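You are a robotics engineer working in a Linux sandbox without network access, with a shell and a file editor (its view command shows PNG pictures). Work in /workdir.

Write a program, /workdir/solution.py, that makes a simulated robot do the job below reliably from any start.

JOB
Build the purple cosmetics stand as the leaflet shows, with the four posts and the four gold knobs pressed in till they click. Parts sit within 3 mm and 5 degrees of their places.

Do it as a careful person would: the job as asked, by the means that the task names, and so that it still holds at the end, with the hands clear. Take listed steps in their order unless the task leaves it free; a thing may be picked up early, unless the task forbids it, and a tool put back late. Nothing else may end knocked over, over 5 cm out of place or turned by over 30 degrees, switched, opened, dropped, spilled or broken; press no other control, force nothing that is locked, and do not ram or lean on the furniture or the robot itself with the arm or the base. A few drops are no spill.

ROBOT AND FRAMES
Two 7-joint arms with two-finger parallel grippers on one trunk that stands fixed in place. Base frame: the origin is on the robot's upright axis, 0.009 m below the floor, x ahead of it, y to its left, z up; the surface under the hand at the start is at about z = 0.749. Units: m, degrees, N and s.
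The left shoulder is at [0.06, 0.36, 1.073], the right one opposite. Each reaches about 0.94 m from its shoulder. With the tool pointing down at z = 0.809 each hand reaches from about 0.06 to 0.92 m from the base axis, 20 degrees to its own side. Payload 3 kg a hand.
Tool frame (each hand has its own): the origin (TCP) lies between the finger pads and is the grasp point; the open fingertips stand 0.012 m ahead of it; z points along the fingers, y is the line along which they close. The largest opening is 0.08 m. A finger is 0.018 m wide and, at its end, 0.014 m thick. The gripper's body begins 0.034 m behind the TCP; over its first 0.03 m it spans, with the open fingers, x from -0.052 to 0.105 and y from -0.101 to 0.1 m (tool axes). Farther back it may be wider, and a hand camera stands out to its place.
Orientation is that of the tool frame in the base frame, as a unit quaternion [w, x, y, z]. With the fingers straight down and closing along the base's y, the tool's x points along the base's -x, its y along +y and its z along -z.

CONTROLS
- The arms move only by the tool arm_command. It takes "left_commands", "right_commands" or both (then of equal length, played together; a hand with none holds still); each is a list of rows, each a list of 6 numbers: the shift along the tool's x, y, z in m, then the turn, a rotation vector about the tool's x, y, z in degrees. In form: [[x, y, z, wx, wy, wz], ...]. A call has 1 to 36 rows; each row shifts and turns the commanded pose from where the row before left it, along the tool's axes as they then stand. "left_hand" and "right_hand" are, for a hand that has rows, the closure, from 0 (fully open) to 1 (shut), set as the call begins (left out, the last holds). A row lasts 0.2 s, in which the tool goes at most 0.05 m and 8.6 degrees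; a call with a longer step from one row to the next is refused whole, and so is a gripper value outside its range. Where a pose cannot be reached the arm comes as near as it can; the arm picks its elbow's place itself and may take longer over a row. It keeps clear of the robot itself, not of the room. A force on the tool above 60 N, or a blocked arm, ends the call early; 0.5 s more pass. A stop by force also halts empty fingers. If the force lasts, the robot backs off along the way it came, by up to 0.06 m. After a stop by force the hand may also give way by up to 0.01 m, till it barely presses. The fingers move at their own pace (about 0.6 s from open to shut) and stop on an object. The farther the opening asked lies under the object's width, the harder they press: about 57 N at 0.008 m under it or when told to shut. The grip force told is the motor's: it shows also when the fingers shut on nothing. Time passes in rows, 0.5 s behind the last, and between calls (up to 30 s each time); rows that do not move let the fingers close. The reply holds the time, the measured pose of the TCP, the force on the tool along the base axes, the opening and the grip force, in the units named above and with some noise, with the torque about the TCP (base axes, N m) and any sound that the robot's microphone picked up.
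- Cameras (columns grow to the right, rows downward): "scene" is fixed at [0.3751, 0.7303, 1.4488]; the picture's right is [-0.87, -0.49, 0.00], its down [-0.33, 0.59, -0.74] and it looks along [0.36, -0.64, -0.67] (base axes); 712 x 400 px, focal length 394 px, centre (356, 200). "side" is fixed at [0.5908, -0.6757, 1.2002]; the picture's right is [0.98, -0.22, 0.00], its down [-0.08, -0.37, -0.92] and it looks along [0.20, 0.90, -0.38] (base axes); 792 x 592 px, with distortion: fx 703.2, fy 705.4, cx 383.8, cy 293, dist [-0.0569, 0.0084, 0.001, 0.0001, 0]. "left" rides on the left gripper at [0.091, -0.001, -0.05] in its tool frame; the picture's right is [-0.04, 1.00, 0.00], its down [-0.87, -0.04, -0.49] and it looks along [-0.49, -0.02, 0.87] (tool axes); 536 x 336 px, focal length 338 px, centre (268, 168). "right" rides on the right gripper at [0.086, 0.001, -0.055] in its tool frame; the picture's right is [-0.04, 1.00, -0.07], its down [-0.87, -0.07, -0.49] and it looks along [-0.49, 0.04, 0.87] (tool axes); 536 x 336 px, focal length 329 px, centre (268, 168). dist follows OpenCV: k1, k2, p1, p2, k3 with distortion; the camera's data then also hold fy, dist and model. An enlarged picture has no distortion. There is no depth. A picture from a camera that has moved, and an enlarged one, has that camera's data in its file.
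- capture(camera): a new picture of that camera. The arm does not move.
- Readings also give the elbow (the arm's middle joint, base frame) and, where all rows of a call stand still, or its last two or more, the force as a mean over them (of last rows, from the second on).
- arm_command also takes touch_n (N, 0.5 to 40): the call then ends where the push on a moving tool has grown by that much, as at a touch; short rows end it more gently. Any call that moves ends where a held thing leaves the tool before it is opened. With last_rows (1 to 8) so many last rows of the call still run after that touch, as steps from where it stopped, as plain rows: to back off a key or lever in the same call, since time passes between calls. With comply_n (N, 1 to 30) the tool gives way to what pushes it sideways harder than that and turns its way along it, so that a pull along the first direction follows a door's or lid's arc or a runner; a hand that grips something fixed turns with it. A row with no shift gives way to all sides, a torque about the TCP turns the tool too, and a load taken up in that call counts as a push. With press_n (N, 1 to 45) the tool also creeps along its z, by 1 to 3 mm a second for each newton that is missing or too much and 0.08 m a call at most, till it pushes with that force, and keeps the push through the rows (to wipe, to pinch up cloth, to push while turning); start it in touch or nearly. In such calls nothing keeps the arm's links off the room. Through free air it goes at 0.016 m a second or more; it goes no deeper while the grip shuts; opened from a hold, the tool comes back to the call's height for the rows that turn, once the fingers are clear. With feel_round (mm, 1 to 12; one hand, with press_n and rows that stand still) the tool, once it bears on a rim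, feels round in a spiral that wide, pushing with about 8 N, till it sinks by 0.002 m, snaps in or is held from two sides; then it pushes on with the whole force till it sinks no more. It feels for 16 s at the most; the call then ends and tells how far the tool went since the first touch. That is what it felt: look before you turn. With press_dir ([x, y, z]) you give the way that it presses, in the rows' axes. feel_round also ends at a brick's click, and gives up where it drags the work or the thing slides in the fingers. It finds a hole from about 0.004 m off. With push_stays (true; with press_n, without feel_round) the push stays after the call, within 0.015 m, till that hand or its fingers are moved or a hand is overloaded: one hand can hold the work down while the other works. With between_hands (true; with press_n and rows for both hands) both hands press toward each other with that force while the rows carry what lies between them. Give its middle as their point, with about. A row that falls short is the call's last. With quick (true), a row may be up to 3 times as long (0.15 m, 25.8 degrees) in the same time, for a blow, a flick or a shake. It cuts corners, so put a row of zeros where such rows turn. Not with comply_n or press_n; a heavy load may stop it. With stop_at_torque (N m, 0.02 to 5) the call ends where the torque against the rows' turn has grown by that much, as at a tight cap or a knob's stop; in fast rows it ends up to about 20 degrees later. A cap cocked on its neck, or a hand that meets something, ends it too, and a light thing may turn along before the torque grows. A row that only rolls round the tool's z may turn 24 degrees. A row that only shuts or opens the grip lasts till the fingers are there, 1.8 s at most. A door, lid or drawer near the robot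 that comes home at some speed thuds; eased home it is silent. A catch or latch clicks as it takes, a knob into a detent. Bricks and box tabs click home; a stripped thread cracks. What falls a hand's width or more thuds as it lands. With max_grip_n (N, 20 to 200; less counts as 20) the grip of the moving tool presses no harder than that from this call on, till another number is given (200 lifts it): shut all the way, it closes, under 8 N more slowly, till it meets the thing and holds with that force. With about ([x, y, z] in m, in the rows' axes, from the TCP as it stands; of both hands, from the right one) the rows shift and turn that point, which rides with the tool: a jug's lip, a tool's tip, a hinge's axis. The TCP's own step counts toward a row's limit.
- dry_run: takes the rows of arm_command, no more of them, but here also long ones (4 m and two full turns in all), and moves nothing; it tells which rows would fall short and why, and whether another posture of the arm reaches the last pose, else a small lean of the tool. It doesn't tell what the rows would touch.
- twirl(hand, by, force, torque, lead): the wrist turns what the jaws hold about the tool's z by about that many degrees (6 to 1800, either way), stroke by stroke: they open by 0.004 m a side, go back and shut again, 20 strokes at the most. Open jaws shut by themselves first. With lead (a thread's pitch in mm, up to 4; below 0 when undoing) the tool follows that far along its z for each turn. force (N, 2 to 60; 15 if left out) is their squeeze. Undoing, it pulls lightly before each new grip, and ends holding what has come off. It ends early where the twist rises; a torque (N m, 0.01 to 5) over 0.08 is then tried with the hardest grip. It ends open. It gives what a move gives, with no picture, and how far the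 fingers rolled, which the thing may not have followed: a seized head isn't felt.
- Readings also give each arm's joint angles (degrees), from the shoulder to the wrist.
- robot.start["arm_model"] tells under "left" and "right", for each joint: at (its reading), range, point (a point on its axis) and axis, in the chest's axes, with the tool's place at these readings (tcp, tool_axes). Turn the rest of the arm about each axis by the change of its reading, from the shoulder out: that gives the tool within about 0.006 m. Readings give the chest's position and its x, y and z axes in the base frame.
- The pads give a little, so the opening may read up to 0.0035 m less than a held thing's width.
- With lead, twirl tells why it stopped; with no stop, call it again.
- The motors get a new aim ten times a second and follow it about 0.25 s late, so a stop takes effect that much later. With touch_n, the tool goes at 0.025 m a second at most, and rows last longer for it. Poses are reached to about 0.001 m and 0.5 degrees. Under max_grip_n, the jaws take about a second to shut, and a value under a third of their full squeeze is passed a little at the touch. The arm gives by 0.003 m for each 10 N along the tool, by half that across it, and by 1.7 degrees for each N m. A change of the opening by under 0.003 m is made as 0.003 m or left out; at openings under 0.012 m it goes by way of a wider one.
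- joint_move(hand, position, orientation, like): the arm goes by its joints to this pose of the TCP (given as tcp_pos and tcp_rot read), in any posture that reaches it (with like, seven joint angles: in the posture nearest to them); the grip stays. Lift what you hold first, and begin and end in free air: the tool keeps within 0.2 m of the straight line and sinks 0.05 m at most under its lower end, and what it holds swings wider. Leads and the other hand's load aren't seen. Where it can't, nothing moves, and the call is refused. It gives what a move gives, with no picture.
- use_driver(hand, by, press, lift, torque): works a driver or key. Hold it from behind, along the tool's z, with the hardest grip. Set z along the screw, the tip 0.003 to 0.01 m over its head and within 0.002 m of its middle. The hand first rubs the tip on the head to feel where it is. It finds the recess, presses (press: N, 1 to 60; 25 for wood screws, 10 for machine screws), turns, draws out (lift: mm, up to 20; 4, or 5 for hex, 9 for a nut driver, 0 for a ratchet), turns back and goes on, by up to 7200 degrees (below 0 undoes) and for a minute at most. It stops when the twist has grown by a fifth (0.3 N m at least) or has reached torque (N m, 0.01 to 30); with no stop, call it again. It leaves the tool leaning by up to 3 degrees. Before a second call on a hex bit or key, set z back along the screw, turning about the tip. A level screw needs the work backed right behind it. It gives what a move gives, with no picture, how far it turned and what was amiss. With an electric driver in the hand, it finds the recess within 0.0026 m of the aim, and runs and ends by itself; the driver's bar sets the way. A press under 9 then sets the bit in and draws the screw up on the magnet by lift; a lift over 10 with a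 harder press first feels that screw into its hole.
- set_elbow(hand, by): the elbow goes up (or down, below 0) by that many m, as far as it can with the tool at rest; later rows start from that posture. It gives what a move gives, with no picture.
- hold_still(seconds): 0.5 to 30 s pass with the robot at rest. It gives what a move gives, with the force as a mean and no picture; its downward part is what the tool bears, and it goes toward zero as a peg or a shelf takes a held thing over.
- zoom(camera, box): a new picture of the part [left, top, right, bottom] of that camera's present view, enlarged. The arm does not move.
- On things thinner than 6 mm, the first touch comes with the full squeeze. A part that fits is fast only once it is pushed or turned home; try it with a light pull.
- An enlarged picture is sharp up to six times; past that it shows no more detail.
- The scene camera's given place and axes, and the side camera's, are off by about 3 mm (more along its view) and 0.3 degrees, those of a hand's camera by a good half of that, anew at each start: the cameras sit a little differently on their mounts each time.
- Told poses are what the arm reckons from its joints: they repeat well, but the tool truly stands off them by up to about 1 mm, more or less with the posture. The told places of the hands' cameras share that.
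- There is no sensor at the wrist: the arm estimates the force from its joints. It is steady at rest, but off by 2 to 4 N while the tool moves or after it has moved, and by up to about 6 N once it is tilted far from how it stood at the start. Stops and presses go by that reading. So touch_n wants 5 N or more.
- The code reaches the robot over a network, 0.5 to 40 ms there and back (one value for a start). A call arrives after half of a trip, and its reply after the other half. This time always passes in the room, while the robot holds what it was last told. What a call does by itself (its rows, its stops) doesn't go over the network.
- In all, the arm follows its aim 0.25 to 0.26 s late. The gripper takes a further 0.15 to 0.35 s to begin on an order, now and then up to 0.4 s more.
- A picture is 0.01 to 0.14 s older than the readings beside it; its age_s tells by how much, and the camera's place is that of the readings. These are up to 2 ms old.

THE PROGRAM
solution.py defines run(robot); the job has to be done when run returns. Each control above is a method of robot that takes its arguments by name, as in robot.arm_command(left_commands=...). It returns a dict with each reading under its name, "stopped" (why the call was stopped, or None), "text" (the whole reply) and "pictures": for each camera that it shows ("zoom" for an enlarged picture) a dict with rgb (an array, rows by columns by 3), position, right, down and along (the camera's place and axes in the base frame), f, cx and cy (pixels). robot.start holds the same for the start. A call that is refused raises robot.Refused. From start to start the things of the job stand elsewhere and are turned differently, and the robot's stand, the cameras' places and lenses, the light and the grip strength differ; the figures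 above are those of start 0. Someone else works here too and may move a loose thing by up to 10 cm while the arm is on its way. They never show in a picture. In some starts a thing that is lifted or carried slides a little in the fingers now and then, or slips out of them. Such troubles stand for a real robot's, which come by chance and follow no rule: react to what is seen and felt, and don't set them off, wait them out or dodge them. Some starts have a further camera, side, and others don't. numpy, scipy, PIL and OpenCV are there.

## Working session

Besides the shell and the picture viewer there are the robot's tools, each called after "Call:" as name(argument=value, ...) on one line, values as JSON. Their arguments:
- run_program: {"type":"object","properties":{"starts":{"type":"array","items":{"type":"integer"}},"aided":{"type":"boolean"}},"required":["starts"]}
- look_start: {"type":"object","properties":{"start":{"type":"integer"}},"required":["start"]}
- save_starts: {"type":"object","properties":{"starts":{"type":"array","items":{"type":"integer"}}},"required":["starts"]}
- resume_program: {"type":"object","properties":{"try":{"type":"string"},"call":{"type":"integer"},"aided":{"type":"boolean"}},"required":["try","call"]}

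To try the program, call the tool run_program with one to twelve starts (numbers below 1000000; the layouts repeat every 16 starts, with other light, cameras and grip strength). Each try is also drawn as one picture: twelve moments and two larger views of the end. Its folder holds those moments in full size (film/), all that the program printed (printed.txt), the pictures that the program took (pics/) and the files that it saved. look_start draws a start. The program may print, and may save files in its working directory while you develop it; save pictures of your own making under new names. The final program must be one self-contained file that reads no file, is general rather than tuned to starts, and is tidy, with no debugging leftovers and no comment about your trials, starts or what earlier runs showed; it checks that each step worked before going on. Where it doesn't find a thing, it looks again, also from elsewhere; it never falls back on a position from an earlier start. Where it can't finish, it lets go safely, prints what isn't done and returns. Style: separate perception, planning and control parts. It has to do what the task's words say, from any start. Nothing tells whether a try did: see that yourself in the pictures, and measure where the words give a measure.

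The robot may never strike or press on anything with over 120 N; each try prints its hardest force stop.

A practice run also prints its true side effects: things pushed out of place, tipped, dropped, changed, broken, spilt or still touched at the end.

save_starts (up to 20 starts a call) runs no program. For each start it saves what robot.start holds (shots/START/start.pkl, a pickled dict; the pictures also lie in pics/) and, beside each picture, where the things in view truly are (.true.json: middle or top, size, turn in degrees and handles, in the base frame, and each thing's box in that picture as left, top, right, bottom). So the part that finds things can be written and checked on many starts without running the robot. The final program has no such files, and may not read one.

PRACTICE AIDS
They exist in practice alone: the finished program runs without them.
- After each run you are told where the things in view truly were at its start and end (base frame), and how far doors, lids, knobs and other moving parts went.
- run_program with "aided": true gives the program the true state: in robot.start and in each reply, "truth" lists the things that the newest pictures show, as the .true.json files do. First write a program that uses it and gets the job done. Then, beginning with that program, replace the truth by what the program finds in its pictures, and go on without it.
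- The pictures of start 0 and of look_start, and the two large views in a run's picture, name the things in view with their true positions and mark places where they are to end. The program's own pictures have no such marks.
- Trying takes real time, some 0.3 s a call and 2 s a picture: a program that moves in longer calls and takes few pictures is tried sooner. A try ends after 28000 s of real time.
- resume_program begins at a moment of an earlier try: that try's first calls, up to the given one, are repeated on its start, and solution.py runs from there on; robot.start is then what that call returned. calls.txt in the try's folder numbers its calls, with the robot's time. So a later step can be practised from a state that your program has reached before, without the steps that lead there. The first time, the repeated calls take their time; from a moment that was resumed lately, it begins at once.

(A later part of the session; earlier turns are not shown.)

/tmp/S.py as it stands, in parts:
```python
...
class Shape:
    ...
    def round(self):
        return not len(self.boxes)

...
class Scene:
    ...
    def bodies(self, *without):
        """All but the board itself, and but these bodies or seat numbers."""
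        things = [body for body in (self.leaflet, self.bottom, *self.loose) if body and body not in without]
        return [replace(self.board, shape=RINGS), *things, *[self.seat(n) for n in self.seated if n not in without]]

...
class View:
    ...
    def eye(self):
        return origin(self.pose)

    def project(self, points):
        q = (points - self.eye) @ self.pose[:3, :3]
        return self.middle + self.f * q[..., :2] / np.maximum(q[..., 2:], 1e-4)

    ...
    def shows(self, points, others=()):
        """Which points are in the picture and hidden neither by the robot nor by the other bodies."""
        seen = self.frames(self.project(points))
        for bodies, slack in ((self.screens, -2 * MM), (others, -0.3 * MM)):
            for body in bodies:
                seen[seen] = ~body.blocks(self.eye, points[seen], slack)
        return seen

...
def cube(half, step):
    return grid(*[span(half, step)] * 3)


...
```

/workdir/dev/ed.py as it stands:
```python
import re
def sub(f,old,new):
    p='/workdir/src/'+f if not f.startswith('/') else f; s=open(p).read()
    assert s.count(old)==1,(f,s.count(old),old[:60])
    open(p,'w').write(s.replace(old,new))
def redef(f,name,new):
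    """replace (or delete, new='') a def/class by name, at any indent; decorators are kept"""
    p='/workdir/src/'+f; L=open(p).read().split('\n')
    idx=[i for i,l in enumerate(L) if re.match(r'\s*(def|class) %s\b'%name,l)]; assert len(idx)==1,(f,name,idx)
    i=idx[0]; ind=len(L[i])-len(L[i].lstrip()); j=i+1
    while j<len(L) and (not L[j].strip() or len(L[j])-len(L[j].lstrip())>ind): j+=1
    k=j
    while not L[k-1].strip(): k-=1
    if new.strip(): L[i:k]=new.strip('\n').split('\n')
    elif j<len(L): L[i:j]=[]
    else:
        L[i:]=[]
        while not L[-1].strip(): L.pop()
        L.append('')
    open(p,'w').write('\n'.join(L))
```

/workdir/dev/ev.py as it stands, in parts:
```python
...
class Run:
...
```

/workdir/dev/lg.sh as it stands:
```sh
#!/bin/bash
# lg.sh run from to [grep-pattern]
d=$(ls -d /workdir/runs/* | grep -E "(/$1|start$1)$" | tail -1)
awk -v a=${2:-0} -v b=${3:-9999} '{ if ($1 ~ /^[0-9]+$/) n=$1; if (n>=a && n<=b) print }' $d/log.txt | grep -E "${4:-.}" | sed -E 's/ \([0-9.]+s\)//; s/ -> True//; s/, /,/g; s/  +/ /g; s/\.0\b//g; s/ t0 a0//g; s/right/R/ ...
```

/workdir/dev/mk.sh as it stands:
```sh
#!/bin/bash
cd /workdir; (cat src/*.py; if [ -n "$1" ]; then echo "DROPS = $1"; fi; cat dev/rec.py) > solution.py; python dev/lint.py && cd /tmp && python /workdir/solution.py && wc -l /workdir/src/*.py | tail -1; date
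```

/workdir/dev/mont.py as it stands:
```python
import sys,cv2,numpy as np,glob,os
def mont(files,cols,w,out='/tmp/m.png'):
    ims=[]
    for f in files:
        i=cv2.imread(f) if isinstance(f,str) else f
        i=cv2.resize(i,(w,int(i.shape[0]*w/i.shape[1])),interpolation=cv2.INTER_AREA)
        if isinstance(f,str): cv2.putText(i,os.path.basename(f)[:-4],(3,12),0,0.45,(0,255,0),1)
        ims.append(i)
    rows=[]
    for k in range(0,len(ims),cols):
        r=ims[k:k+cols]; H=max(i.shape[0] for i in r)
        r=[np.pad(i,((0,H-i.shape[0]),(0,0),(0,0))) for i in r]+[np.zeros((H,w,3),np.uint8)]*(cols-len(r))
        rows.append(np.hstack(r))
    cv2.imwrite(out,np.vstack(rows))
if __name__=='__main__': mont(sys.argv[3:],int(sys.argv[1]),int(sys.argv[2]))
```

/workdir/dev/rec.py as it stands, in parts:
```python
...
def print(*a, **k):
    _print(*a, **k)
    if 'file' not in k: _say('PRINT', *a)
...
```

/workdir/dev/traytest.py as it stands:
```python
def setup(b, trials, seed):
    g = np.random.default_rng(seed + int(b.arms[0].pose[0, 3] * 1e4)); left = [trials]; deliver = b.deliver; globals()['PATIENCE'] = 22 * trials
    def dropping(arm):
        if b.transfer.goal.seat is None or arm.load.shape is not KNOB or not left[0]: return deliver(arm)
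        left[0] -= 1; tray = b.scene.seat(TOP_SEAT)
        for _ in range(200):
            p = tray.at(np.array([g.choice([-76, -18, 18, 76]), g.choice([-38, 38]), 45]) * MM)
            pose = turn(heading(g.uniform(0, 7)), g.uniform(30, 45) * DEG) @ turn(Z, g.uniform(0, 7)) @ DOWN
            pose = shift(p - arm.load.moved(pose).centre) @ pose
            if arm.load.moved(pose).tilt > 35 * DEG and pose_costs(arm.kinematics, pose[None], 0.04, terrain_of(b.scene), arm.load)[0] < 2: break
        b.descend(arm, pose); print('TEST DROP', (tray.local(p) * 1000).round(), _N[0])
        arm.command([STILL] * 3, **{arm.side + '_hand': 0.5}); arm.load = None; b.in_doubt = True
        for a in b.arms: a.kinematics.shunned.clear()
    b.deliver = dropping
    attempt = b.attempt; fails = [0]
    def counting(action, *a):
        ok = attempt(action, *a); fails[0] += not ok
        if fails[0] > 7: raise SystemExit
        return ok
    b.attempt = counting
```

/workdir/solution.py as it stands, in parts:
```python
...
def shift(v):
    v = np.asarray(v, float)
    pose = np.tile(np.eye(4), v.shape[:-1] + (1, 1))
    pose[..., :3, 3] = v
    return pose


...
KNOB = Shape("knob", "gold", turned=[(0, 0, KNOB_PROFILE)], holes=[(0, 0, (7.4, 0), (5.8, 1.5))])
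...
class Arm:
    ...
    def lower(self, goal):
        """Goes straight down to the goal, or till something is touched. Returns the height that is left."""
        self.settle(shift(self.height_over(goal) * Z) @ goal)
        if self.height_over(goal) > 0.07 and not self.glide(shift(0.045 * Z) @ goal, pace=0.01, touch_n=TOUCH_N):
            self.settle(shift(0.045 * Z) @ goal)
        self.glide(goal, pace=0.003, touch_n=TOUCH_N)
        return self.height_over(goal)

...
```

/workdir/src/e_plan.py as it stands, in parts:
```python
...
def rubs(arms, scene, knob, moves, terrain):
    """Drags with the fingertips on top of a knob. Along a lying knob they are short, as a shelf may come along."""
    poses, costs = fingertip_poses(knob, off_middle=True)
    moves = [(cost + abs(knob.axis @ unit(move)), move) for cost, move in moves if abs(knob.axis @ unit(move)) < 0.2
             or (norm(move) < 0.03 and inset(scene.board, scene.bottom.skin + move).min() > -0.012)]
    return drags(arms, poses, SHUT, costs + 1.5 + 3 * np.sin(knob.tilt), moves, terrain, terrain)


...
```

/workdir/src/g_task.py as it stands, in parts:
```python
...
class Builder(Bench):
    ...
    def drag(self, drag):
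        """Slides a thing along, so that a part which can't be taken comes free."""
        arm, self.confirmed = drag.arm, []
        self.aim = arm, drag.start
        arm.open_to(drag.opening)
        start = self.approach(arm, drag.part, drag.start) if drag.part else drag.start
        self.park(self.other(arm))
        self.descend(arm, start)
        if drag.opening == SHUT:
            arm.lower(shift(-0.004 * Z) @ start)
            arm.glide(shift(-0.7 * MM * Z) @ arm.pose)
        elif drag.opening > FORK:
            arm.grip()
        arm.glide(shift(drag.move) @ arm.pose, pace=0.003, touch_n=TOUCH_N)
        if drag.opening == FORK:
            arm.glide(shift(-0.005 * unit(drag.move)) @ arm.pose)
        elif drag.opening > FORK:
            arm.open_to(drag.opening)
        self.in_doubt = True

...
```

```bash
cd /workdir; W=170 dev/lg.sh 052_start8012 478 665 'lower|stopped|drag D|track knob' | head -50; echo; W=170 dev/lg.sh 052_start8005 312 1049 'plan_drag|find_stand|fetch|-> knob' | cut -c1-170 | head -70; grep -n "KNOB = " -B3 -A8 src/a_geometry.py; grep -n "^def shelf" -A22 src/a_geometry.py
```

```text
 480 996.5 drag Drag(R op0 P[691.6,-236.3,931.2] l15 y90 by [-16,37,0])
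 483 1004.8 #123 track knob@[691.6,-241.9,905] t0.2 a118.4 -> Fit(q0.83 n[116] knob@[691.9,-241.1,905] t0.2 a118.4)
 489 1018.1 lower R P[691.9,-235.4,931.2] l15 y90 -> 0.0008
 493 1022 lower R P[691.9,-235.4,927.2] l15 y90 -> 0.0043
 523 1105.8 drag Drag(R op0 P[672.6,-209.6,931.6] l15 y45 by [-16,37,0])
 526 1120.2 #138 track knob@[676.6,-205.6,905.4] t0 a119.5 -> Fit(q0.81 n[214] knob@[676.2,-205.2,905.4] t0 a119.5)
 532 1133.8 lower R P[672.3,-209.2,931.6] l15 y45 -> -0.0004
 536 1137.7 lower R P[672.3,-209.2,927.6] l15 y45 -> 0.0035
 566 1222.3 drag Drag(R op0 P[661.3,-165.8,929.7] l0 y75 by [-16,37,0])
 569 1235.2 #153 track knob@[660.3,-169.7,905.4] t0.2 a113.9 -> Fit(q0.83 n[185] knob@[659.5,-169.3,905.4] t0.2 a113.9)
 575 1248.8 lower R P[660.5,-165.4,929.7] l0 y75 -> -0.0003
 579 1252.7 lower R P[660.5,-165.4,925.7] l0 y75 -> 0.0037
 598 1306.7 drag Drag(R op0 P[645.2,-132.7,929.8] l0 y135 by [-16,37,0])
 601 1316.9 #167 track knob@[645.3,-132.8,905.5] t0.3 a122.1 -> Fit(q0.75 n[188] knob@[644.7,-132.9,905.5] t0.3 a122.1)
 607 1330.6 lower R P[644.6,-132.8,929.8] l0 y135 -> 0.0000
 609 1332.7 lower R P[644.6,-132.8,925.8] l0 y135 -> 0.0037
 635 1406.1 drag Drag(L op0 P[630,-91.1,931.4] l15 y-105 by [-16,37,0])
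 639 1425.5 #182 track knob@[628.6,-96.5,905.2] t0.2 a173.7 -> Fit(q0.86 n[259] knob@[628.8,-96.8,905.2] t0.2 a173.7)
 644 1433.4 lower L P[630.2,-91.4,931.4] l15 y-105 -> 0.0002
 648 1437.4 . arm_command L [0.6305,-0.0916,0.9316] F [-0.1,0.8,0.2] w 0 35.9 {'stopped': 'stopped in row 3 (L hand): the force on the tool changed by as much'}
 648 1437.4 lower L P[630.2,-91.4,927.4] l15 y-105 -> 0.0042

 323 676.2 #80 find_stand -> Scene(bottom shelf@[749.8,-115.1,775.9] t0 a83 seated[0,1,2,3,4] home[0,1,2,3,4]
 327 686.9 #84 find_stand -> Scene(bottom shelf@[750,-115,775.9] t0 a83 seated[0,1,2,3,4] home[0,1,2,3,4]
 334 710.2 #89 find_stand -> Scene(bottom shelf@[750.1,-115.2,775.9] t0 a83 seated[0,1,2,3,4] home[0,1,2,3,4]
 338 724.5 -> knob@[703.7,-125.6,901.8] t0.3 a-95.6
 338 724.5 fetch Transfer(c0.32 R knob@[785,-370.2,771.8] hold[0,0,16] pitch0 op39 grasp P[785,-370.2,775.4] l0 y7.5 goal [681,-204,918] seat 6)
 371 777.4 #118 plan_drag knob@[698.9,-186.3,900.7] t87.3 a-142.5 -> Drag(R op0 P[703.5,-183.7,925.9] l15 y30 by [18,8,0])
 402 855.7 #120 find_stand -> Scene(bottom shelf@[764.2,-105.4,775.9] t0 a84.2 seated[0,1,2,3,4,6] home[0,1,2,3,4,6]
 406 868.8 -> knob@[718.5,-117.1,902.4] t0.3 a-119.6
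 409 877.5 -> knob@[747.2,-22.5,901.7] t89.5 a2.5
 413 890 -> knob@[715.1,-177.6,900.7] t87.4 a-141.5
 413 890 #136 plan_drag knob@[715.1,-177.6,900.7] t87.4 a-141.5 -> Drag(R op0 P[719.7,-175,925.9] l15 y30 by [18,8,0])
 443 967.3 #138 find_stand -> Scene(bottom shelf@[764.7,-104.5,775.9] t0 a84.3 seated[0,1,2,3,4,6] home[0,1,2,3,4,6]
 447 980.3 -> knob@[718.9,-117,902.5] t0.4 a-91.2
 450 989.1 -> knob@[747.9,-22.5,902.4] t89.5 a2.4
 454 1002.8 -> knob@[717.9,-175.5,901.1] t87.2 a-137.3
 454 1002.8 #154 plan_drag knob@[717.9,-175.5,901.1] t87.2 a-137.3 -> Drag(R op0 P[721.5,-171.9,926.4] l15 y45 by [20,3,0])
 480 1071.1 #156 find_stand -> Scene(bottom shelf@[778.9,-99.2,775.9] t0 a86.7 seated[0,1,2,3,4,6] home[0,1,2,3,4,6]
 484 1111.1 -> knob@[733.6,-113.6,902] t0.3 a-93.3
 491 1127.6 -> knob@[735,-171.4,901.1] t89.9 a-136
 495 1139 -> knob@[758.1,-17.3,901] t89.6 a5.1
 495 1139 #173 plan_drag knob@[735,-171.4,901.1] t89.9 a-136 -> Drag(R op0 P[745.7,-166.5,924.3] l0 y75 by [20,3,0])
 520 1202.5 #175 find_stand -> Scene(bottom shelf@[791.3,-92.5,775.9] t0 a88 seated[0,1,2,3,4,6] home[0,1,2,3,4,6]
 524 1215.8 -> knob@[746.7,-107.4,901.9] t0.3 a-74.7
 527 1224.2 -> knob@[768.7,-11.2,901.1] t89.5 a6.6
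 531 1236.8 -> knob@[752.2,-166.9,901.3] t89.6 a-135.5
 531 1236.8 #191 plan_drag knob@[752.2,-166.9,901.3] t89.6 a-135.5 -> Drag(R op0 P[758,-159.1,926.4] l15 y60 by [18,8,0])
 560 1310.3 #193 find_stand -> Scene(bottom shelf@[800.2,-90.3,775.9] t0 a90.8 seated[0,1,2,3,4,6] home[0,1,2,3,4,6]
 564 1335.4 -> knob@[773.6,-10.6,901] t89.7 a9.3
 568 1349.4 -> knob@[756.5,-107.8,901.9] t0.3 a-104.1
 571 1357.3 -> knob@[761.6,-158.2,900.5] t89.9 a-125.8
 571 1357.3 #209 plan_drag knob@[761.6,-158.2,900.5] t89.9 a-125.8 -> Drag(R op0 P[767.9,-153.8,923.7] l0 y15 by [20,-2,0])
 596 1412.3 #211 find_stand -> Scene(bottom shelf@[805.5,-85,775.9] t0 a91.1 seated[0,1,2,3,4,6] home[0,1,2,3,4,6]
 601 1439.6 -> knob@[778.7,-6.1,901.4] t89.7 a9.8
 605 1452.9 -> knob@[762.3,-103.2,902.2] t0.3 a-99.1
 614 1479.3 #218 find_stand -> Scene(bottom shelf@[805.7,-85.4,775.9] t0 a91.1 seated[0,1,2,3,4,6] home[0,1,2,3,4,6]
 626 1535.9 -> knob@[772.1,-155.4,900.8] t89.9 a-125.3
 626 1535.9 #234 plan_drag knob@[772.1,-155.4,900.8] t89.9 a-125.3 -> Drag(R op0 P[774.5,-152,924] l0 y15 by [20,3,0])
 652 1595.2 #236 find_stand -> Scene(bottom shelf@[813.9,-75.3,775.9] t0 a91.4 seated[0,1,2,3,4,6] home[0,1,2,3,4,6]
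 656 1611 -> knob@[786.8,2.4,901] t89.8 a10.2
 660 1621.4 -> knob@[770.5,-94,903] t0.4 a-77.7
 668 1643.3 -> knob@[787.8,-150.8,901.3] t89.9 a-125
 668 1643.3 #253 plan_drag knob@[787.8,-150.8,901.3] t89.9 a-125 -> Drag(R op0 P[792.9,-142.6,926.5] l15 y60 by [7,19,0])
 693 1701.3 #255 find_stand -> Scene(bottom shelf@[814.5,-75.3,775.9] t0 a91.4 seated[0,1,2,3,4,6] home[0,1,2,3,4,6]
 697 1714.7 -> knob@[770.3,-93.8,902.9] t0.5 a-100.7
 701 1725.8 -> knob@[786.8,1.8,900.6] t90.2 a10.1
 706 1740.9 #261 find_stand -> Scene(bottom shelf@[814.7,-75.7,775.9] t0 a91.3 seated[0,1,2,3,4,6] home[0,1,2,3,4,6]
 730 1822 #271 find_stand -> Scene(bottom shelf@[814.6,-75.7,775.9] t0 a91.4 seated[0,1,2,3,4,6] home[0,1,2,3,4,6]
 734 1860.6 -> knob@[789.5,-149.6,900.9] t90 a-123.7
 734 1860.6 fetch Transfer(c8.02 R knob@[789.5,-149.6,900.9] t90 a-123.7 hold[6,0,3] pitch90 op30 grasp P[794.7,-141.8,906.9] l0 y56.3 goal [638,-240,771] seat None)
 780 1969.3 #284 find_stand -> Scene(bottom shelf@[814.2,-75.6,775.9] t0 a91.4 seated[0,1,2,3,4,6] home[0,1,2,3,4,6]
 784 1983.7 -> knob@[637.2,-251.5,770.8] t89.8 a-89.3
 784 1983.7 fetch Transfer(c1.87 R knob@[637.2,-251.5,770.8] t89.8 a-89.3 hold[-6,0,18] pitch45 op39 grasp P[637.2,-257.1,776.8] l44.8 y-89.3 goal [874,-171,918] seat 7)
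 829 2056.1 #305 plan_drag knob@[770.3,-93.8,902.9] t0.5 a-100.7 -> Drag(R op0 P[770.3,-93.9,927.3] l0 y60 by [25,-31,0])
 854 2109.3 #307 find_stand -> Scene(bottom shelf@[814.2,-76.1,775.9] t0 a91.5 seated[0,1,2,3,4,6,7] home[0,1,2,3,4,6,7]
 859 2125 -> knob@[795.1,-124.4,901.9] t0.4 a-148.6
 863 2135.4 -> knob@[786.5,2,900.9] t90.2 a10.4
 863 2135.4 fetch Transfer(c0.87 R knob@[795.1,-124.4,901.9] t0.4 a-148.6 hold[0,0,16] pitch15 op39 grasp P[795.1,-124.4,905.5] l15.4 y23.9 goal [754,19,918] seat 5)
 894 2185.3 #327 plan_drag knob@[786.5,2,900.9] t90.2 a10.4 -> Drag(R op0 P[788.1,-5.7,926.1] l15 y-0 by [6,-39,0])
 917 2240 #329 find_stand -> Scene(bottom shelf@[814.1,-75.8,775.9] t0 a91.4 seated[0,1,2,3,4,5,6,7] home[0,1,2,3,4,5,6,7]
 922 2255.5 -> knob@[789.5,-12.9,900.7] t89.7 a9.9
 922 2255.5 #337 plan_drag knob@[789.5,-12.9,900.7] t89.7 a9.9 -> Drag(R op0 P[790.9,-13.7,925.8] l15 y-0 by [-2,-20,0])
 944 2306.9 #339 find_stand -> Scene(bottom shelf@[811.4,-75.8,775.9] t0 a92.5 seated[0,1,2,3,4,5,6,7] home[0,1,2,3,4,5,6,7]
 949 2322.6 -> knob@[786.9,-23.9,900.7] t89.8 a9.9
 949 2322.6 fetch Transfer(c7.87 R knob@[786.9,-23.9,900.7] t89.8 a9.9 hold[-8.5,0,10] pitch90 op39 grasp P[784.8,-25.4,909.1] l7.5 y9.9 goal [676,130,771] seat None)
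 986 2419.1 #351 find_stand -> Scene(bottom shelf@[811.2,-75.4,775.9] t0 a92.4 seated[0,1,2,3,4,5,6,7] home[0,1,2,3,4,5,6,7]
 994 2467.3 -> knob@[677.4,140.6,771] t90.1 a90.9
 994 2467.3 fetch Transfer(c2.32 L knob@[677.4,140.6,771] t90.1 a90.9 hold[-6,0,18] pitch45 op39 grasp P[677.3,146.2,777] l45.1 y90.9 goal [865,24,918] seat 8)
276-        (-96, -92, -46, 46, 0, 27), (-2, 2, -56, 56, 0, 27), (-92, 92, -54, 54, 0, 4)]
277-
278-POST = Shape("post", "white", turned=[(0, 0, POST_PROFILE)])
279:KNOB = Shape("knob", "gold", turned=[(0, 0, KNOB_PROFILE)], holes=[(0, 0, (7.4, 0), (5.8, 1.5))])
280-BOTTOM = Shape("bottom shelf", "purple", [(x, y, SOCKET_PROFILE) for x, y in CORNERS], TRAY,
281-               [(x, y, (8.6, 32), (7.1, 30.5)) for x, y in CORNERS])
282-TOP = Shape("top shelf", "purple", [(x, y, SOCKET_PROFILE) for x, y in CORNERS], TRAY,
283-            [(x, y, (6, 32), (6, 32)) for x, y in CORNERS])
284-BOARD = Shape("board", "wood", boxes=[(-275, 275, -165, 165, 0, 14)])
285-RINGS = Shape("the board's rings", turned=[(x, y, [(15, 14), (15, 26), (8, 26)]) for x in (160, 230) for y in (0, 80)])
286-LEAFLET = Shape("leaflet", "white", boxes=[(-210, 210, 0, 297, -3, 0)])
287-LEAFLET_STANCE = shift(4.5 * MM * Z) @ turn(X, 60 * DEG)        # on its easel
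```

```bash
cd /workdir/dev; python - <<'E'
from ed import sub
sub('g_task.py',"arm.lower(shift(-0.004 * Z) @ start)\n","arm.lower(shift(-0.01 * Z) @ start)\n")
sub('e_plan.py',"scene.bottom.skin + move).min() > -0.012)","scene.bottom.skin + move).min() > -0.03)")
s=open('traytest.py').read()
s=s.replace("arm.load.shape is not KNOB or","len(b.scene.seated) < 8 or").replace("22 * trials","30 * trials")
open('traytest.py','w').write(s)
E
cat > tray.sh <<'E'
#!/bin/bash
cd /workdir; dev/mk.sh; python - <<P
open('/workdir/solution.py','a').write('EXTRA = %r\n'%(open('/workdir/dev/traytest.py').read()+'\nsetup(b,$1,$2)\n'))
P
E
chmod +x tray.sh; ./tray.sh 4 2
```

```text
  2422 total
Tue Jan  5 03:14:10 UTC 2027
```

Call:
run_program(starts=[8005,8012,8014,8007])

```text
start 8005: the program ran to its end; ended at 962 s after 470 calls; force stops 0; side effects: none; picture: runs/053_start8005/film.png
truly, at the start (base frame, m): bottom shelf middle [0.748, -0.117, 0.776], turned 83.0 degrees; top shelf middle [0.789, 0.087, 0.776], turned -179.0 degrees; stand post middle [0.752, -0.263, 0.836], turned 80.0 degrees; stand post middle [0.809, -0.285, 0.836], turned -77.0 degrees; stand post middle [0.739, -0.357, 0.836], turned 9.0 degrees; stand post middle [0.824, -0.366, 0.836], turned -34.0 degrees; post knob middle [0.661, -0.268, 0.772], turned 49.0 degrees; post knob middle [0.784, -0.372, 0.772], turned 135.0 degrees; post knob middle [0.703, -0.291, 0.772], turned -45.0 degrees; post knob middle [0.595, -0.3, 0.772], turned -165.0 degrees; stand board middle [0.769, -0.099, 0.759], turned -96.0 degrees
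truly, at the end (base frame, m): bottom shelf middle [0.749, -0.116, 0.776], turned 83.0 degrees; top shelf middle [0.749, -0.116, 0.902], turned -97.0 degrees; stand post middle [0.703, -0.012, 0.853], turned 132.0 degrees; stand post middle [0.795, -0.219, 0.853], turned -74.0 degrees; stand post middle [0.68, -0.205, 0.853], turned 27.0 degrees; stand post middle [0.818, -0.026, 0.853], turned -48.0 degrees; post knob middle [0.703, -0.012, 0.932], turned 20.0 degrees; post knob middle [0.701, -0.189, 0.901], turned 123.0 degrees; post knob middle [0.795, -0.219, 0.932], turned -51.0 degrees; post knob middle [0.68, -0.205, 0.932], turned -143.0 degrees; perfume box middle [0.741, -0.674, 0.764], turned -129.0 degrees; hair oil box middle [0.828, -0.697, 0.787], turned -167.0 degrees; soap box middle [0.723, -0.797, 0.759], turned -132.0 degrees; serum box middle [0.887, -0.765, 0.762], turned -121.0 degrees
TEST DROP [-76.  38.  45.] 366
Setback: no hand can take a knob as it lies.
Setback: no hand can take a knob as it lies.
Setback: no hand can take a knob as it lies.
Setback: no hand can take a knob as it lies.
Setback: no hand can take a knob as it lies.
Setback: no hand can take a knob as it lies.
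Setback: no hand can take a knob as it lies.
Setback: no hand can take a knob as it lies.

start 8012: the program ran to its end; ended at 2237 s after 988 calls; force stops 0; side effects: none; picture: runs/053_start8012/film.png
truly, at the start (base frame, m): bottom shelf middle [0.681, -0.156, 0.779], turned -106.0 degrees; top shelf middle [0.749, 0.047, 0.779], turned -4.0 degrees; stand post middle [0.715, -0.365, 0.839], turned -140.0 degrees; stand post middle [0.796, -0.348, 0.839], turned -83.0 degrees; stand post middle [0.706, -0.409, 0.839], turned 83.0 degrees; stand post middle [0.8, -0.4, 0.839], turned 36.0 degrees; post knob middle [0.563, -0.269, 0.775], turned 41.0 degrees; post knob middle [0.843, -0.446, 0.775], turned -111.0 degrees; post knob middle [0.619, -0.375, 0.775], turned -65.0 degrees; post knob middle [0.528, -0.473, 0.761], turned 133.0 degrees; stand board middle [0.733, -0.175, 0.762], turned -97.0 degrees; stand leaflet middle [0.997, -0.206, 0.881], turned -97.0 degrees
truly, at the end (base frame, m): bottom shelf middle [0.704, -0.144, 0.779], turned -108.0 degrees; top shelf middle [0.704, -0.144, 0.905], turned 72.0 degrees; stand post middle [0.729, -0.253, 0.855], turned -137.0 degrees; stand post middle [0.788, -0.07, 0.855], turned -82.0 degrees; stand post middle [0.678, -0.034, 0.855], turned 118.0 degrees; stand post middle [0.619, -0.218, 0.855], turned 45.0 degrees; post knob middle [0.788, -0.07, 0.933], turned 62.0 degrees; post knob middle [0.729, -0.253, 0.933], turned -78.0 degrees; post knob middle [0.678, -0.034, 0.933], turned -97.0 degrees; post knob middle [0.619, -0.218, 0.933], turned 161.0 degrees; perfume box middle [0.671, -0.746, 0.768], turned -144.0 degrees
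TEST DROP [18. 38. 45.] 382
Setback: the right hand did not get hold of the knob.
TEST DROP [-18. -38.  45.] 540
TEST DROP [18. 38. 45.] 621
TEST DROP [-18.  38.  45.] 792
The stand is built.

start 8014: the program ran to its end; ended at 3471 s after 1331 calls; force stops 0; side effects: none; picture: runs/053_start8014/film.png
truly, at the start (base frame, m): bottom shelf middle [0.685, -0.033, 0.776], turned -175.0 degrees; top shelf middle [0.654, 0.169, 0.776], turned -48.0 degrees; stand post middle [0.753, -0.262, 0.834], turned 21.0 degrees; stand post middle [0.827, -0.224, 0.834], turned 131.0 degrees; stand post middle [0.729, -0.329, 0.834], turned 76.0 degrees; stand post middle [0.795, -0.308, 0.834], turned 20.0 degrees; post knob middle [0.71, -0.399, 0.758], turned -174.0 degrees; post knob middle [0.664, -0.392, 0.758], turned 34.0 degrees; post knob middle [0.574, -0.316, 0.772], turned -111.0 degrees; post knob middle [0.607, -0.21, 0.772], turned 108.0 degrees; stand board middle [0.763, -0.081, 0.759], turned -96.0 degrees
truly, at the end (base frame, m): bottom shelf middle [0.716, -0.09, 0.776], turned 114.0 degrees; top shelf middle [0.716, -0.089, 0.898], turned -67.0 degrees; stand post middle [0.702, -0.198, 0.85], turned 28.0 degrees; stand post middle [0.805, -0.154, 0.85], turned 139.0 degrees; stand post middle [0.627, -0.026, 0.85], turned 109.0 degrees; stand post middle [0.73, 0.018, 0.85], turned 42.0 degrees; post knob middle [0.683, -0.086, 0.896], turned -162.0 degrees; post knob middle [0.702, -0.198, 0.926], turned 58.0 degrees; post knob middle [0.627, -0.026, 0.926], turned -66.0 degrees; post knob middle [0.73, 0.018, 0.926], turned 42.0 degrees; perfume box middle [0.695, -0.664, 0.764], turned -101.0 degrees
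TEST DROP [ 18. -38.  45.] 391
TEST DROP [ 18. -38.  45.] 505
Setback: a knob is not to be found.
TEST DROP [ 76. -38.  45.] 714
Setback: the right hand did not get hold of the knob.
TEST DROP [-18. -38.  45.] 918
Setback: no hand can take a knob as it lies.
Setback: a knob is not to be found.
Setback: a knob is not to be found.
Setback: a knob is not to be found.
Setback: a knob is not to be found.
Setback: a knob is not to be found.

start 8007: the program ran to its end; ended at 2005 s after 918 calls; force stops 0; side effects: none; picture: runs/053_start8007/film.png
truly, at the start (base frame, m): bottom shelf middle [0.707, -0.26, 0.771], turned -30.0 degrees; top shelf middle [0.792, -0.035, 0.771], turned 146.0 degrees; stand post middle [0.669, -0.411, 0.829], turned 144.0 degrees; stand post middle [0.742, -0.388, 0.829], turned -13.0 degrees; stand post middle [0.667, -0.452, 0.829], turned 175.0 degrees; stand post middle [0.726, -0.459, 0.829], turned 116.0 degrees; post knob middle [0.577, -0.166, 0.767], turned -112.0 degrees; post knob middle [0.554, -0.538, 0.753], turned -12.0 degrees; post knob middle [0.663, -0.58, 0.753], turned 180.0 degrees; post knob middle [0.627, -0.482, 0.767], turned 27.0 degrees; stand board middle [0.72, -0.228, 0.754], turned -103.0 degrees
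truly, at the end (base frame, m): bottom shelf middle [0.709, -0.269, 0.771], turned -32.0 degrees; top shelf middle [0.709, -0.269, 0.894], turned 148.0 degrees; stand post middle [0.76, -0.366, 0.846], turned 141.0 degrees; stand post middle [0.599, -0.267, 0.846], turned 25.0 degrees; stand post middle [0.658, -0.171, 0.846], turned -163.0 degrees; stand post middle [0.819, -0.27, 0.846], turned 130.0 degrees; post knob middle [0.658, -0.171, 0.922], turned -177.0 degrees; post knob middle [0.599, -0.267, 0.922], turned 41.0 degrees; post knob middle [0.819, -0.27, 0.922], turned 3.0 degrees; post knob middle [0.76, -0.366, 0.922], turned 39.0 degrees
TEST DROP [-18. -38.  45.] 404
TEST DROP [-18. -38.  45.] 437
TEST DROP [18. 38. 45.] 641
TEST DROP [-76. -38.  45.] 808
The stand is built.
```

```bash
cd /workdir; W=200 dev/lg.sh 053_start8005 366 400 'find_stand|PRINT|plan_drag|likely|fit_clos' | head -12; echo; W=200 dev/lg.sh 053_start8014 918 1130 'find_stand|PRINT|plan_drag|likely|fit_clos|-> knob' | sed -E 's/board@[^>]*>//; s/seated.*//' | head -70
```

```text
 366 674.3 PRINT TEST DROP [-76. 38. 45.] 366
 379 702.4 #81 find_stand -> Scene(bottom shelf@[750,-114.5,776.1] t0 a83.1 seated[0,1,2,3,4,5,6,7] home[0,1,2,3,4,5,6,7]
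 379 702.4 #84 likely_knobs -> [702,-186,899] [580,-600,772] [541,-547,767] [669,-117,910] [554,-567,754]
 385 722.5 #85 fit_closely knob@[702.5,-186.3,899.4] t0 a-43.7 board@[770.4,-97.5,752.3] t0 a-95.7 -> Fit(q0.71 n[181,176] knob@[701.9,-186.9,900.5] t88.5 a34.1)
 385 722.5 #89 plan_drag knob@[701.9,-186.9,900.5] t88.5 a34.1 -> Drag(R op0 P[704.1,-184.1,925.6] l15 y45 by [15,13,0])

 918 2143.2 PRINT TEST DROP [-18. -38. 45.] 918
 931 2177.9 #248 find_stand -> Scene(bottom shelf@[718.2,-92.7,775.9] t0 a-65.9 
 931 2177.9 #251 likely_knobs -> [576,454,758]
 935 2196 #252 fit_closely knob@[575.8,454.4,757.9]  Fit(q0.37 n[222,208] knob@[582.3,450.3,748.9] t85.6 a-6.3)
 939 2209 #253 fit_closely knob@[575.8,454.4,757.9]  Fit(q0.30 n[198,211,148,170] knob@[582,450.3,748.4] t82.4 a-6.3)
 944 2228 #254 find_stand -> Scene(bottom shelf@[718.3,-92.6,775.9] t0 a-65.9 
 944 2228 #257 likely_knobs -> [568,-584,778]
 948 2240.6 #258 fit_closely knob@[568.2,-583.6,778.3] t0 a7.9  Fit(q0.43 n[248,258] knob@[572.8,-584.3,786] t118.7 a80.8)
 953 2261.3 #259 fit_closely knob@[568.2,-583.6,778.3] t0 a7.9  Fit(q0.30 n[247,240,179,245] knob@[576.3,-594.8,772.6] t112.8 a173.7)
 957 2275.9 #260 find_stand -> Scene(bottom shelf@[718,-92.6,775.9] t0 a-66 
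 957 2275.9 #263 likely_knobs -> [685,-126,896] [560,-570,762]
 963 2294.7 #264 fit_closely knob@[684.6,-125.6,895.6] t0 a-117.1  Fit(q0.57 n[81,298] knob@[670.5,-100.7,907.2] t89.9 a24.5)
 967 2306.7 #265 fit_closely knob@[684.6,-125.6,895.6] t0 a-117.1  Fit(q0.57 n[58,168,285,65] knob@[673.6,-100.5,896.6] t89.8 a-75.7)
 967 2306.7 -> knob@[673.6,-100.5,896.6] t89.8 a-75.7
 967 2306.7 #269 plan_drag knob@[673.6,-100.5,896.6] t89.8 a-75.7 -> None
 967 2306.7 PRINT Setback: no hand can take a knob as it lies.
 975 2333.8 #270 find_stand -> Scene(bottom shelf@[718.3,-92.8,775.9] t0 a-65.9 
 975 2333.8 #273 likely_knobs -> [582,434,781] [1153,100,758] [1118,-323,772]
 980 2354 #274 fit_closely knob@[581.6,433.8,780.6] t0 a12.4  Fit(q0.42 n[207,260] knob@[599.5,416.6,758.7] t81 a-6.4)
 985 2369.8 #275 fit_closely knob@[581.6,433.8,780.6] t0 a12.4  Fit(q0.30 n[317,276,198,233] knob@[595.8,426.1,794.5] t88.4 a-8.7)
 987 2369.8 #276 fit_closely knob@[1153.4,99.7,757.9]  Fit(q0.00 n[0,0] knob@[1127.4,73.7,731.9])
 989 2369.8 #277 fit_closely knob@[1153.4,99.7,757.9]  Fit(q0.00 n[0,0,0,0] knob@[1127.4,73.7,731.9])
 993 2385.9 #278 fit_closely knob@[1117.9,-322.6,772.3] t0 a-75.7  Fit(q0.46 n[215,217] knob@[1101.9,-319.2,763.8] t38.4 a-6.4)
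 997 2392.5 #279 fit_closely knob@[1117.9,-322.6,772.3] t0 a-75.7  Fit(q0.23 n[202,172,0,97] knob@[1111.3,-319.7,760.8] t3.1 a-128.6)
1001 2407.2 #280 find_stand -> Scene(bottom shelf@[718.3,-92.7,775.9] t0 a-65.9 
1001 2407.2 #283 likely_knobs -> [577,-591,767] [1019,222,775]
1005 2419.8 #284 fit_closely knob@[577.1,-590.6,767.4] t0 a-58  Fit(q0.38 n[257,253] knob@[573.5,-588.7,776.9] t111.8 a173.8)
1010 2440.4 #285 fit_closely knob@[577.1,-590.6,767.4] t0 a-58  Fit(q0.25 n[187,184,161,235] knob@[581.1,-581.4,759.6] t90.1 a173.6)
1014 2453.7 #286 fit_closely knob@[1019.2,222.1,774.9] t0 a136.7  Fit(q0.24 n[216,275] knob@[1018.1,223.6,776.9] t47.2 a-5.6)
1019 2468.7 #287 find_stand -> Scene(bottom shelf@[718.4,-92.5,775.9] t0 a-65.8 
1019 2468.7 #290 likely_knobs -> [560,-569,762]
1024 2490.8 #291 fit_closely knob@[560,-569.2,761.5] t0 a27.5  Fit(q0.39 n[286,250] knob@[554.4,-577.4,756.4] t89.9 a-25.6)
1028 2502.5 #292 fit_closely knob@[560,-569.2,761.5] t0 a27.5  Fit(q0.24 n[280,216,208,222] knob@[555.1,-571.3,760.3] t154.8 a70.8)
1032 2515.1 #293 find_stand -> Scene(bottom shelf@[718.2,-92.5,775.9] t0 a-65.9 
1032 2515.1 #296 likely_knobs -> [570,-591,776]
1036 2527 #297 fit_closely knob@[569.6,-591.3,775.7] t0 a-150.1  Fit(q0.39 n[244,194] knob@[553,-591.3,757.7] t89.9 a-21.3)
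1039 2536.7 #298 fit_closely knob@[569.6,-591.3,775.7] t0 a-150.1  Fit(q0.32 n[215,215,231,160] knob@[565.7,-585.5,779.7] t0.4 a-87.3)
1039 2536.7 PRINT Setback: a knob is not to be found.
1050 2568 #299 find_stand -> Scene(bottom shelf@[718.2,-93.2,775.9] t0 a-65.8 
1050 2568 #302 likely_knobs -> [1152,110,761] [1139,-338,764]
1054 2577.6 #303 fit_closely knob@[1151.7,110.4,761.5] t0 a141.5  Fit(q0.20 n[214,112] knob@[1145,107.5,762.3] t42.2 a-41.6)
1057 2582.4 #304 fit_closely knob@[1151.7,110.4,761.5] t0 a141.5  Fit(q0.29 n[211,144,0,212] knob@[1159.1,110.2,753.3] t146.2 a172.1)
1061 2592.9 #305 fit_closely knob@[1139.4,-338.5,764] t0 a-43.9  Fit(q0.27 n[192,172] knob@[1145.8,-337.6,776.7] t148.3 a171.7)
1063 2592.9 #306 fit_closely knob@[1139.4,-338.5,764] t0 a-43.9  Fit(q0.25 n[188,190,0,190] knob@[1148,-335.8,769.8] t148.4 a165)
1067 2608.3 #307 find_stand -> Scene(bottom shelf@[718.2,-93,775.9] t0 a-65.8 
1067 2608.3 #310 likely_knobs -> [1158,110,758] [560,-573,773] [574,443,761]
1071 2620.9 #311 fit_closely knob@[559.5,-572.9,773.4] t0 a162  Fit(q0.37 n[247,234] knob@[569.6,-585.2,768.7] t88.9 a-49.1)
1076 2641.4 #312 fit_closely knob@[559.5,-572.9,773.4] t0 a162  Fit(q0.29 n[244,239,188,239] knob@[555.1,-569.6,759.3] t112.2 a-96.2)
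1081 2664.1 #313 fit_closely knob@[574.4,443,761] t0 a32.4  Fit(q0.28 n[274,263] knob@[570.5,458.5,757.8] t90 a150)
1085 2678.8 #314 find_stand -> Scene(bottom shelf@[718.1,-92.9,775.9] t0 a-65.9 
1085 2678.8 #317 likely_knobs -> [560,-573,762]
1090 2695.3 #318 fit_closely knob@[560.4,-573.3,761.7] t0 a-110.4  Fit(q0.33 n[262,257] knob@[580.1,-578.3,776.7] t89.8 a8.3)
1094 2709.4 #319 fit_closely knob@[560.4,-573.3,761.7] t0 a-110.4  Fit(q0.24 n[178,246,190,193] knob@[555.5,-571.3,756.6] t113.5 a-96.5)
1098 2723.6 #320 find_stand -> Scene(bottom shelf@[718.1,-92.8,775.9] t0 a-65.9 
1098 2723.6 #323 likely_knobs -> [556,-584,758]
1102 2735.2 #324 fit_closely knob@[556.1,-584.1,757.9]  Fit(q0.42 n[191,152] knob@[547.8,-592.3,743.2] t89.8 a-25.5)
1105 2744.1 #325 fit_closely knob@[556.1,-584.1,757.9]  Fit(q0.30 n[190,152,314,179] knob@[556.4,-574.8,755.6] t89.9 a-25.6)
1105 2744.1 PRINT Setback: a knob is not to be found.
1115 2773.8 #326 find_stand -> Scene(bottom shelf@[718.3,-93,775.9] t0 a-65.9 
1115 2773.8 #329 likely_knobs -> [704,-19,906]
1119 2787.8 #330 fit_closely knob@[704.2,-18.5,906.1] t0 a136.2  Fit(q0.28 n[236,201] knob@[718.5,-8.4,913] t49.8 a-118.4)
1124 2801.6 #331 find_stand -> Scene(bottom shelf@[718.2,-92.9,775.9] t0 a-65.9 
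1124 2801.6 #334 likely_knobs -> [576,-575,770] [954,13,776]
1128 2814.3 #335 fit_closely knob@[576.2,-575.2,770.4] t0 a155.9  Fit(q0.52 n[259,124] knob@[604,-601.3,791.5] t117.3 a173.9)
```

```bash
cd /workdir; cat dev/ev.py dev/sf.py dev/traysim.py; sed -n 1,60p src/c_find.py
```

```text
# unpack recorded events
from lib import *
import lib
class FakeLink:
    def __init__(s,start): s.readings=dict(start)
class Run:
    def __init__(s,run):
        c=[d for d in sorted(glob.glob('/workdir/runs/*')) if os.path.basename(d)==run or os.path.basename(d).endswith('start'+run)]
        s.dir=c[-1]; d=pickle.load(open(s.dir+'/events.pkl','rb')); s.events=d['events']; s.start=d['start']; s.pics={}; s.maps={}
    def un(s,x,memo):
        if isinstance(x,tuple) and x and isinstance(x[0],str):
            k=x[0]
            if k=='View':
                if x[2] not in s.pics: s.pics[x[2]]=np.ascontiguousarray(cv2.imread(s.dir+'/v%03d.png'%x[2])[...,::-1])
                v=View(x[1],s.pics[x[2]],x[3],x[4],x[5],s.un(x[6],{}),x[7]); v.no=x[2]; return v
            if k=='Shape':
                if x[1] in('hand','fingers'): return hand_shape(x[2],x[1]=='hand')
                return next(v for v in S.__dict__.values() if isinstance(v,Shape) and v.name==x[1])
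            if k=='Body':
                key=(x[1][1],x[2].tobytes())
                if key not in memo: memo[key]=Body(s.un(x[1],memo),x[2],x[3])
                return memo[key]
            if k=='Scene':
                p=[s.un(y,memo) for y in x[1:]]; return Scene(p[0],p[5] if len(p)>5 else s.leaflet(),*p[1:5])
            if k=='Goal': return Goal(*x[1:])
            if k=='Arm':
                a=Arm.__new__(Arm); a.side=x[1]; a.link=FakeLink(s.start)
                chest=shift(s.start['chest position']); chest[:3,:3]=np.transpose(s.start['chest axes'])
                a.kinematics=Kinematics(s.start['arm_model'][a.side],chest,a.pose)
                R=a.link.readings; R[a.side+'_tcp_pos']=origin(x[2]); R[a.side+'_tcp_rot']=np.roll(Rotation.from_matrix(x[2][:3,:3]).as_quat(),1); R[a.side+'_gripper_width']=x[3]
                a.load=s.un(x[4],memo); a.told_mount=x[5]; a.mount_error=np.eye(4); a.cast=View.cast
                a.lens=View(a.side,np.zeros((336,536,3),np.uint8),np.eye(4),335.,np.array([267.5,167.5])); return a
        if isinstance(x,list): return [s.un(y,memo) for y in x]
        return x
    def __getitem__(s,n):
        name,a,k=s.events[n]; memo={}
        return s.un(a,memo)
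    def leaflet(s):
        if not hasattr(s,'lf'):
            a=next(e for e in s.events if e[0]=='find_stand')[1]; s.lf=find_leaflet(s.un(a[0],{}),s.un(a[1][1],{}),[])
        return s.lf
    def kw(s,n): return {a:s.un(b,{}) for a,b in s.events[n][2].items()}
    def call(s,n): return getattr(S,s.events[n][0])(*s[n],**s.kw(n))
# show the fit of events: sf.py run n [n...]
from ev import *
r=Run(sys.argv[1]); ims=[]
for n in map(int,sys.argv[2:]):
    f=r.call(n); print(n,r.events[n][0],'q%.2f'%f.quality,f.body.centre,f.body.tilt/DEG,f.camera_errors[:,:3].ravel()*1000); ims+=showfit(f,2)
mont(ims,2 if len(ims)<=4 else 3,640 if len(ims)<=4 else 480)
import sys; sys.path.insert(0,'/workdir/dev')
from dropsim import *
for seed in map(int,sys.argv[1:]):
    b,p=dropped(seed,'t'); sc=b.scene; t=time.time(); n=len(b.undone())
    info='t%d r%.2f in%s ax%.0f'%(p.tilt/DEG+.5,norm((p.centre-b.nearest(p).kinematics.shoulder)[:2]),(sc.bottom.local(p.centre)[:2]*1000).round(),bearing(p.axis@sc.bottom.pose[:3,:3])/DEG)
    try:
        for _ in range(24):
            if len(b.undone())==n: b.attempt(b.step)
    except KeyboardInterrupt: pass
    print(seed,'FAIL' if len(b.undone())==n else 'ok','%ds'%(time.time()-t),info,' '.join(b.log),[(sc.bottom.local(q.centre)[:2]*1000).round() for q in sc.loose],flush=True)


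# ======================================================================================================
# Perception: finding the things on the table
# ======================================================================================================

PLAN_CELL = 4 * MM
PLAN = grid(np.arange(0.35, 1.15, PLAN_CELL), np.arange(-0.85, 0.85, PLAN_CELL), [0]).reshape(200, -1, 3)
TABLE_HEIGHTS = np.arange(0.68, 0.86, 0.01)


def votes(views, images, points):
    """The mean of the images at the points, over the views that show them; less where only one does."""
    total, count = 0, 0
    for view, image in zip(views, images):
        pixels = view.project(points)
        shown = view.frames(pixels) * sample(view.unscreened(), pixels)
        total, count = total + sample(image, pixels) * shown, count + shown
    return (total / np.maximum(count, 1.7)).astype(np.float32)


def spots(view, colour, width, near):
    """The likeness of a colour where it stands out in patches narrower than width, at about the distance of near."""
    pixels = int(width / view.pixel_size(near)) | 1
    image = view.likeness(colour)
    narrow = cv2.morphologyEx(image, cv2.MORPH_TOPHAT, np.ones((pixels, pixels), np.uint8))
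    return np.clip(np.minimum(narrow, 1.5 * (image - cv2.GaussianBlur(image, (0, 0), pixels / 2))), 0, 1)


def peaks(score, count, apart, least):
    """The cells of the highest local maxima of a map over PLAN."""
    cells = np.argwhere((score == ndimage.maximum_filter(score, int(2 * apart / PLAN_CELL) | 1)) & (score > least))
    return sorted(map(tuple, cells), key=lambda cell: -score[cell])[:count]


def rectangles(image, length, width, count):
    """(Score, pose at z = 0) where a rectangle of this size is brightest against its border in a map over PLAN."""
    steps = span(np.hypot(length, width) / 2 + 0.04, PLAN_CELL)
    yaws, scores = np.arange(0, 180, 3) * DEG, []
    for yaw in yaws:
        local = np.abs(apply(turn(Z, -yaw), grid(steps, steps, [0]))).reshape(len(steps), -1, 3)
        outside = np.maximum(local[..., 0] - length / 2, local[..., 1] - width / 2)
        inner, border = outside < 0, (outside >= 0) & (outside < 0.025)
        kernel = inner / inner.sum() - 0.6 * border / border.sum()
        scores.append(cv2.filter2D(image, -1, kernel.astype(np.float32), borderType=cv2.BORDER_CONSTANT))
    score, yaw = np.max(scores, 0), yaws[np.argmax(scores, 0)]
    return [(score[cell], shift(PLAN[cell]) @ turn(Z, yaw[cell])) for cell in peaks(score, count, 0.03, 0.15)]


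def square(half, step):
    return grid(span(half, step), span(half, step), [0])


def cube(half, step):
    return grid(*[span(half, step)] * 3)


def best_match(guesses, views, offsets, step, others=(), count=1):
    """The few guesses that match best, each at its best offset."""
    matches = sorted((search(guess, views, offsets, step, others) for guess in guesses), key=lambda m: -m[1])
```

```bash
cd /workdir; W=200 dev/lg.sh 053_start8005 400 440 'find_stand|PRINT|plan_drag|likely|fit_clos' | head -8; cd dev; cat > t1.py <<'E'
from ev import *
r=Run('053_start8014'); views,scene=r[296]
p=np.array([.684,-.088,.897]); ims=[]
for v in views:
    im=v.rgb.copy(); u=v.project(p[None])[0]; cv2.circle(im,tuple(np.rint(u).astype(int)),14,(255,0,0),1); ims.append(im); print(v.eye.round(2), v.shows(p+cube(.006,.006),scene.bodies()).mean())
mont(ims,4,400)
E
python t1.py; grep -n "def mont" -A10 lib.py; grep -n "def shows" -A16 ../src/*.py | cut -d- -f3-; grep -n "def unscreened" -A12 ../src/*.py| cut -d- -f3-
```

```text
 414 798 #91 find_stand -> Scene(bottom shelf@[750,-114.5,776.1] t0 a83.1 seated[0,1,2,3,4,5,6,7] home[0,1,2,3,4,5,6,7]
 414 798 #94 likely_knobs -> [702,-187,899] [580,-598,772]
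 419 815.8 #95 fit_closely knob@[702.2,-186.7,899.4] t0 a63.4 board@[769.6,-97.6,752.3] t0 a-95.7 -> Fit(q0.69 n[177,184] knob@[701.7,-187.9,900.7] t89.5 a33.1)
 419 815.8 #99 plan_drag knob@[701.7,-187.9,900.7] t89.5 a33.1 -> None
 419 815.8 PRINT Setback: no hand can take a knob as it lies.
 428 841.4 #100 find_stand -> Scene(bottom shelf@[750.4,-114.5,776.1] t0 a82.9 seated[0,1,2,3,4,5,6,7] home[0,1,2,3,4,5,6,7]
 428 841.4 #103 likely_knobs -> [702,-188,900] [1147,74,767] [764,-202,755]
 428 841.4 #107 plan_drag knob@[701.7,-187.9,900.7] t89.5 a33.1 -> None
[ 0.48 -0.08  1.3 ] 1.0
[ 0.27 -0.08  1.1 ] 0.5555555555555556
[0.63 0.44 1.12] 0.9629629629629629
[ 0.68 -0.63  1.13] 0.2222222222222222
[0.7  0.65 1.1 ] 1.0
[ 0.36 -0.64  1.1 ] 0.25925925925925924
[0.47 0.3  1.04] 1.0
[ 0.78 -0.54  1.19] 0.4444444444444444
[ 0.34 -0.32  1.04] 0.2962962962962963
[ 0.49 -0.75  1.1 ] 0.18518518518518517
../src/b_fit.py:48:    def shows(self, points, others=()):
        """Which points are in the picture and hidden neither by the robot nor by the other bodies."""
        seen = self.frames(self.project(points))
        for bodies, slack in ((self.screens, -2 * MM), (others, -0.3 * MM)):
            for body in bodies:
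                seen[seen] = ~body.blocks(self.eye, points[seen], slack)
        return seen

    def kept(self, key, make):
        if key not in self.maps:
            self.maps[key] = make()
        return self.maps[key]

    def unscreened(self):
        """1 for the pixels that look past the robot's hands, else 0."""
        def make():
            mask = np.ones(self.rgb.shape[:2], np.float32)
../src/b_fit.py:61:    def unscreened(self):
        """1 for the pixels that look past the robot's hands, else 0."""
        def make():
            mask = np.ones(self.rgb.shape[:2], np.float32)
            points = np.concatenate([body.skin for body in self.screens])
            points = points[self.frames(self.project(points), -20)]
            for (u, v), size in zip(self.project(points), self.pixel_size(points)):
                cv2.circle(mask, (int(u), int(v)), int(0.006 / size) + 1, 0, cv2.FILLED)
            return mask
        return self.kept("unscreened", make)

    def blurred(self, sigma):
        return self.kept(sigma, lambda: cv2.GaussianBlur(self.rgb.astype(np.float32), (0, 0), sigma))
```

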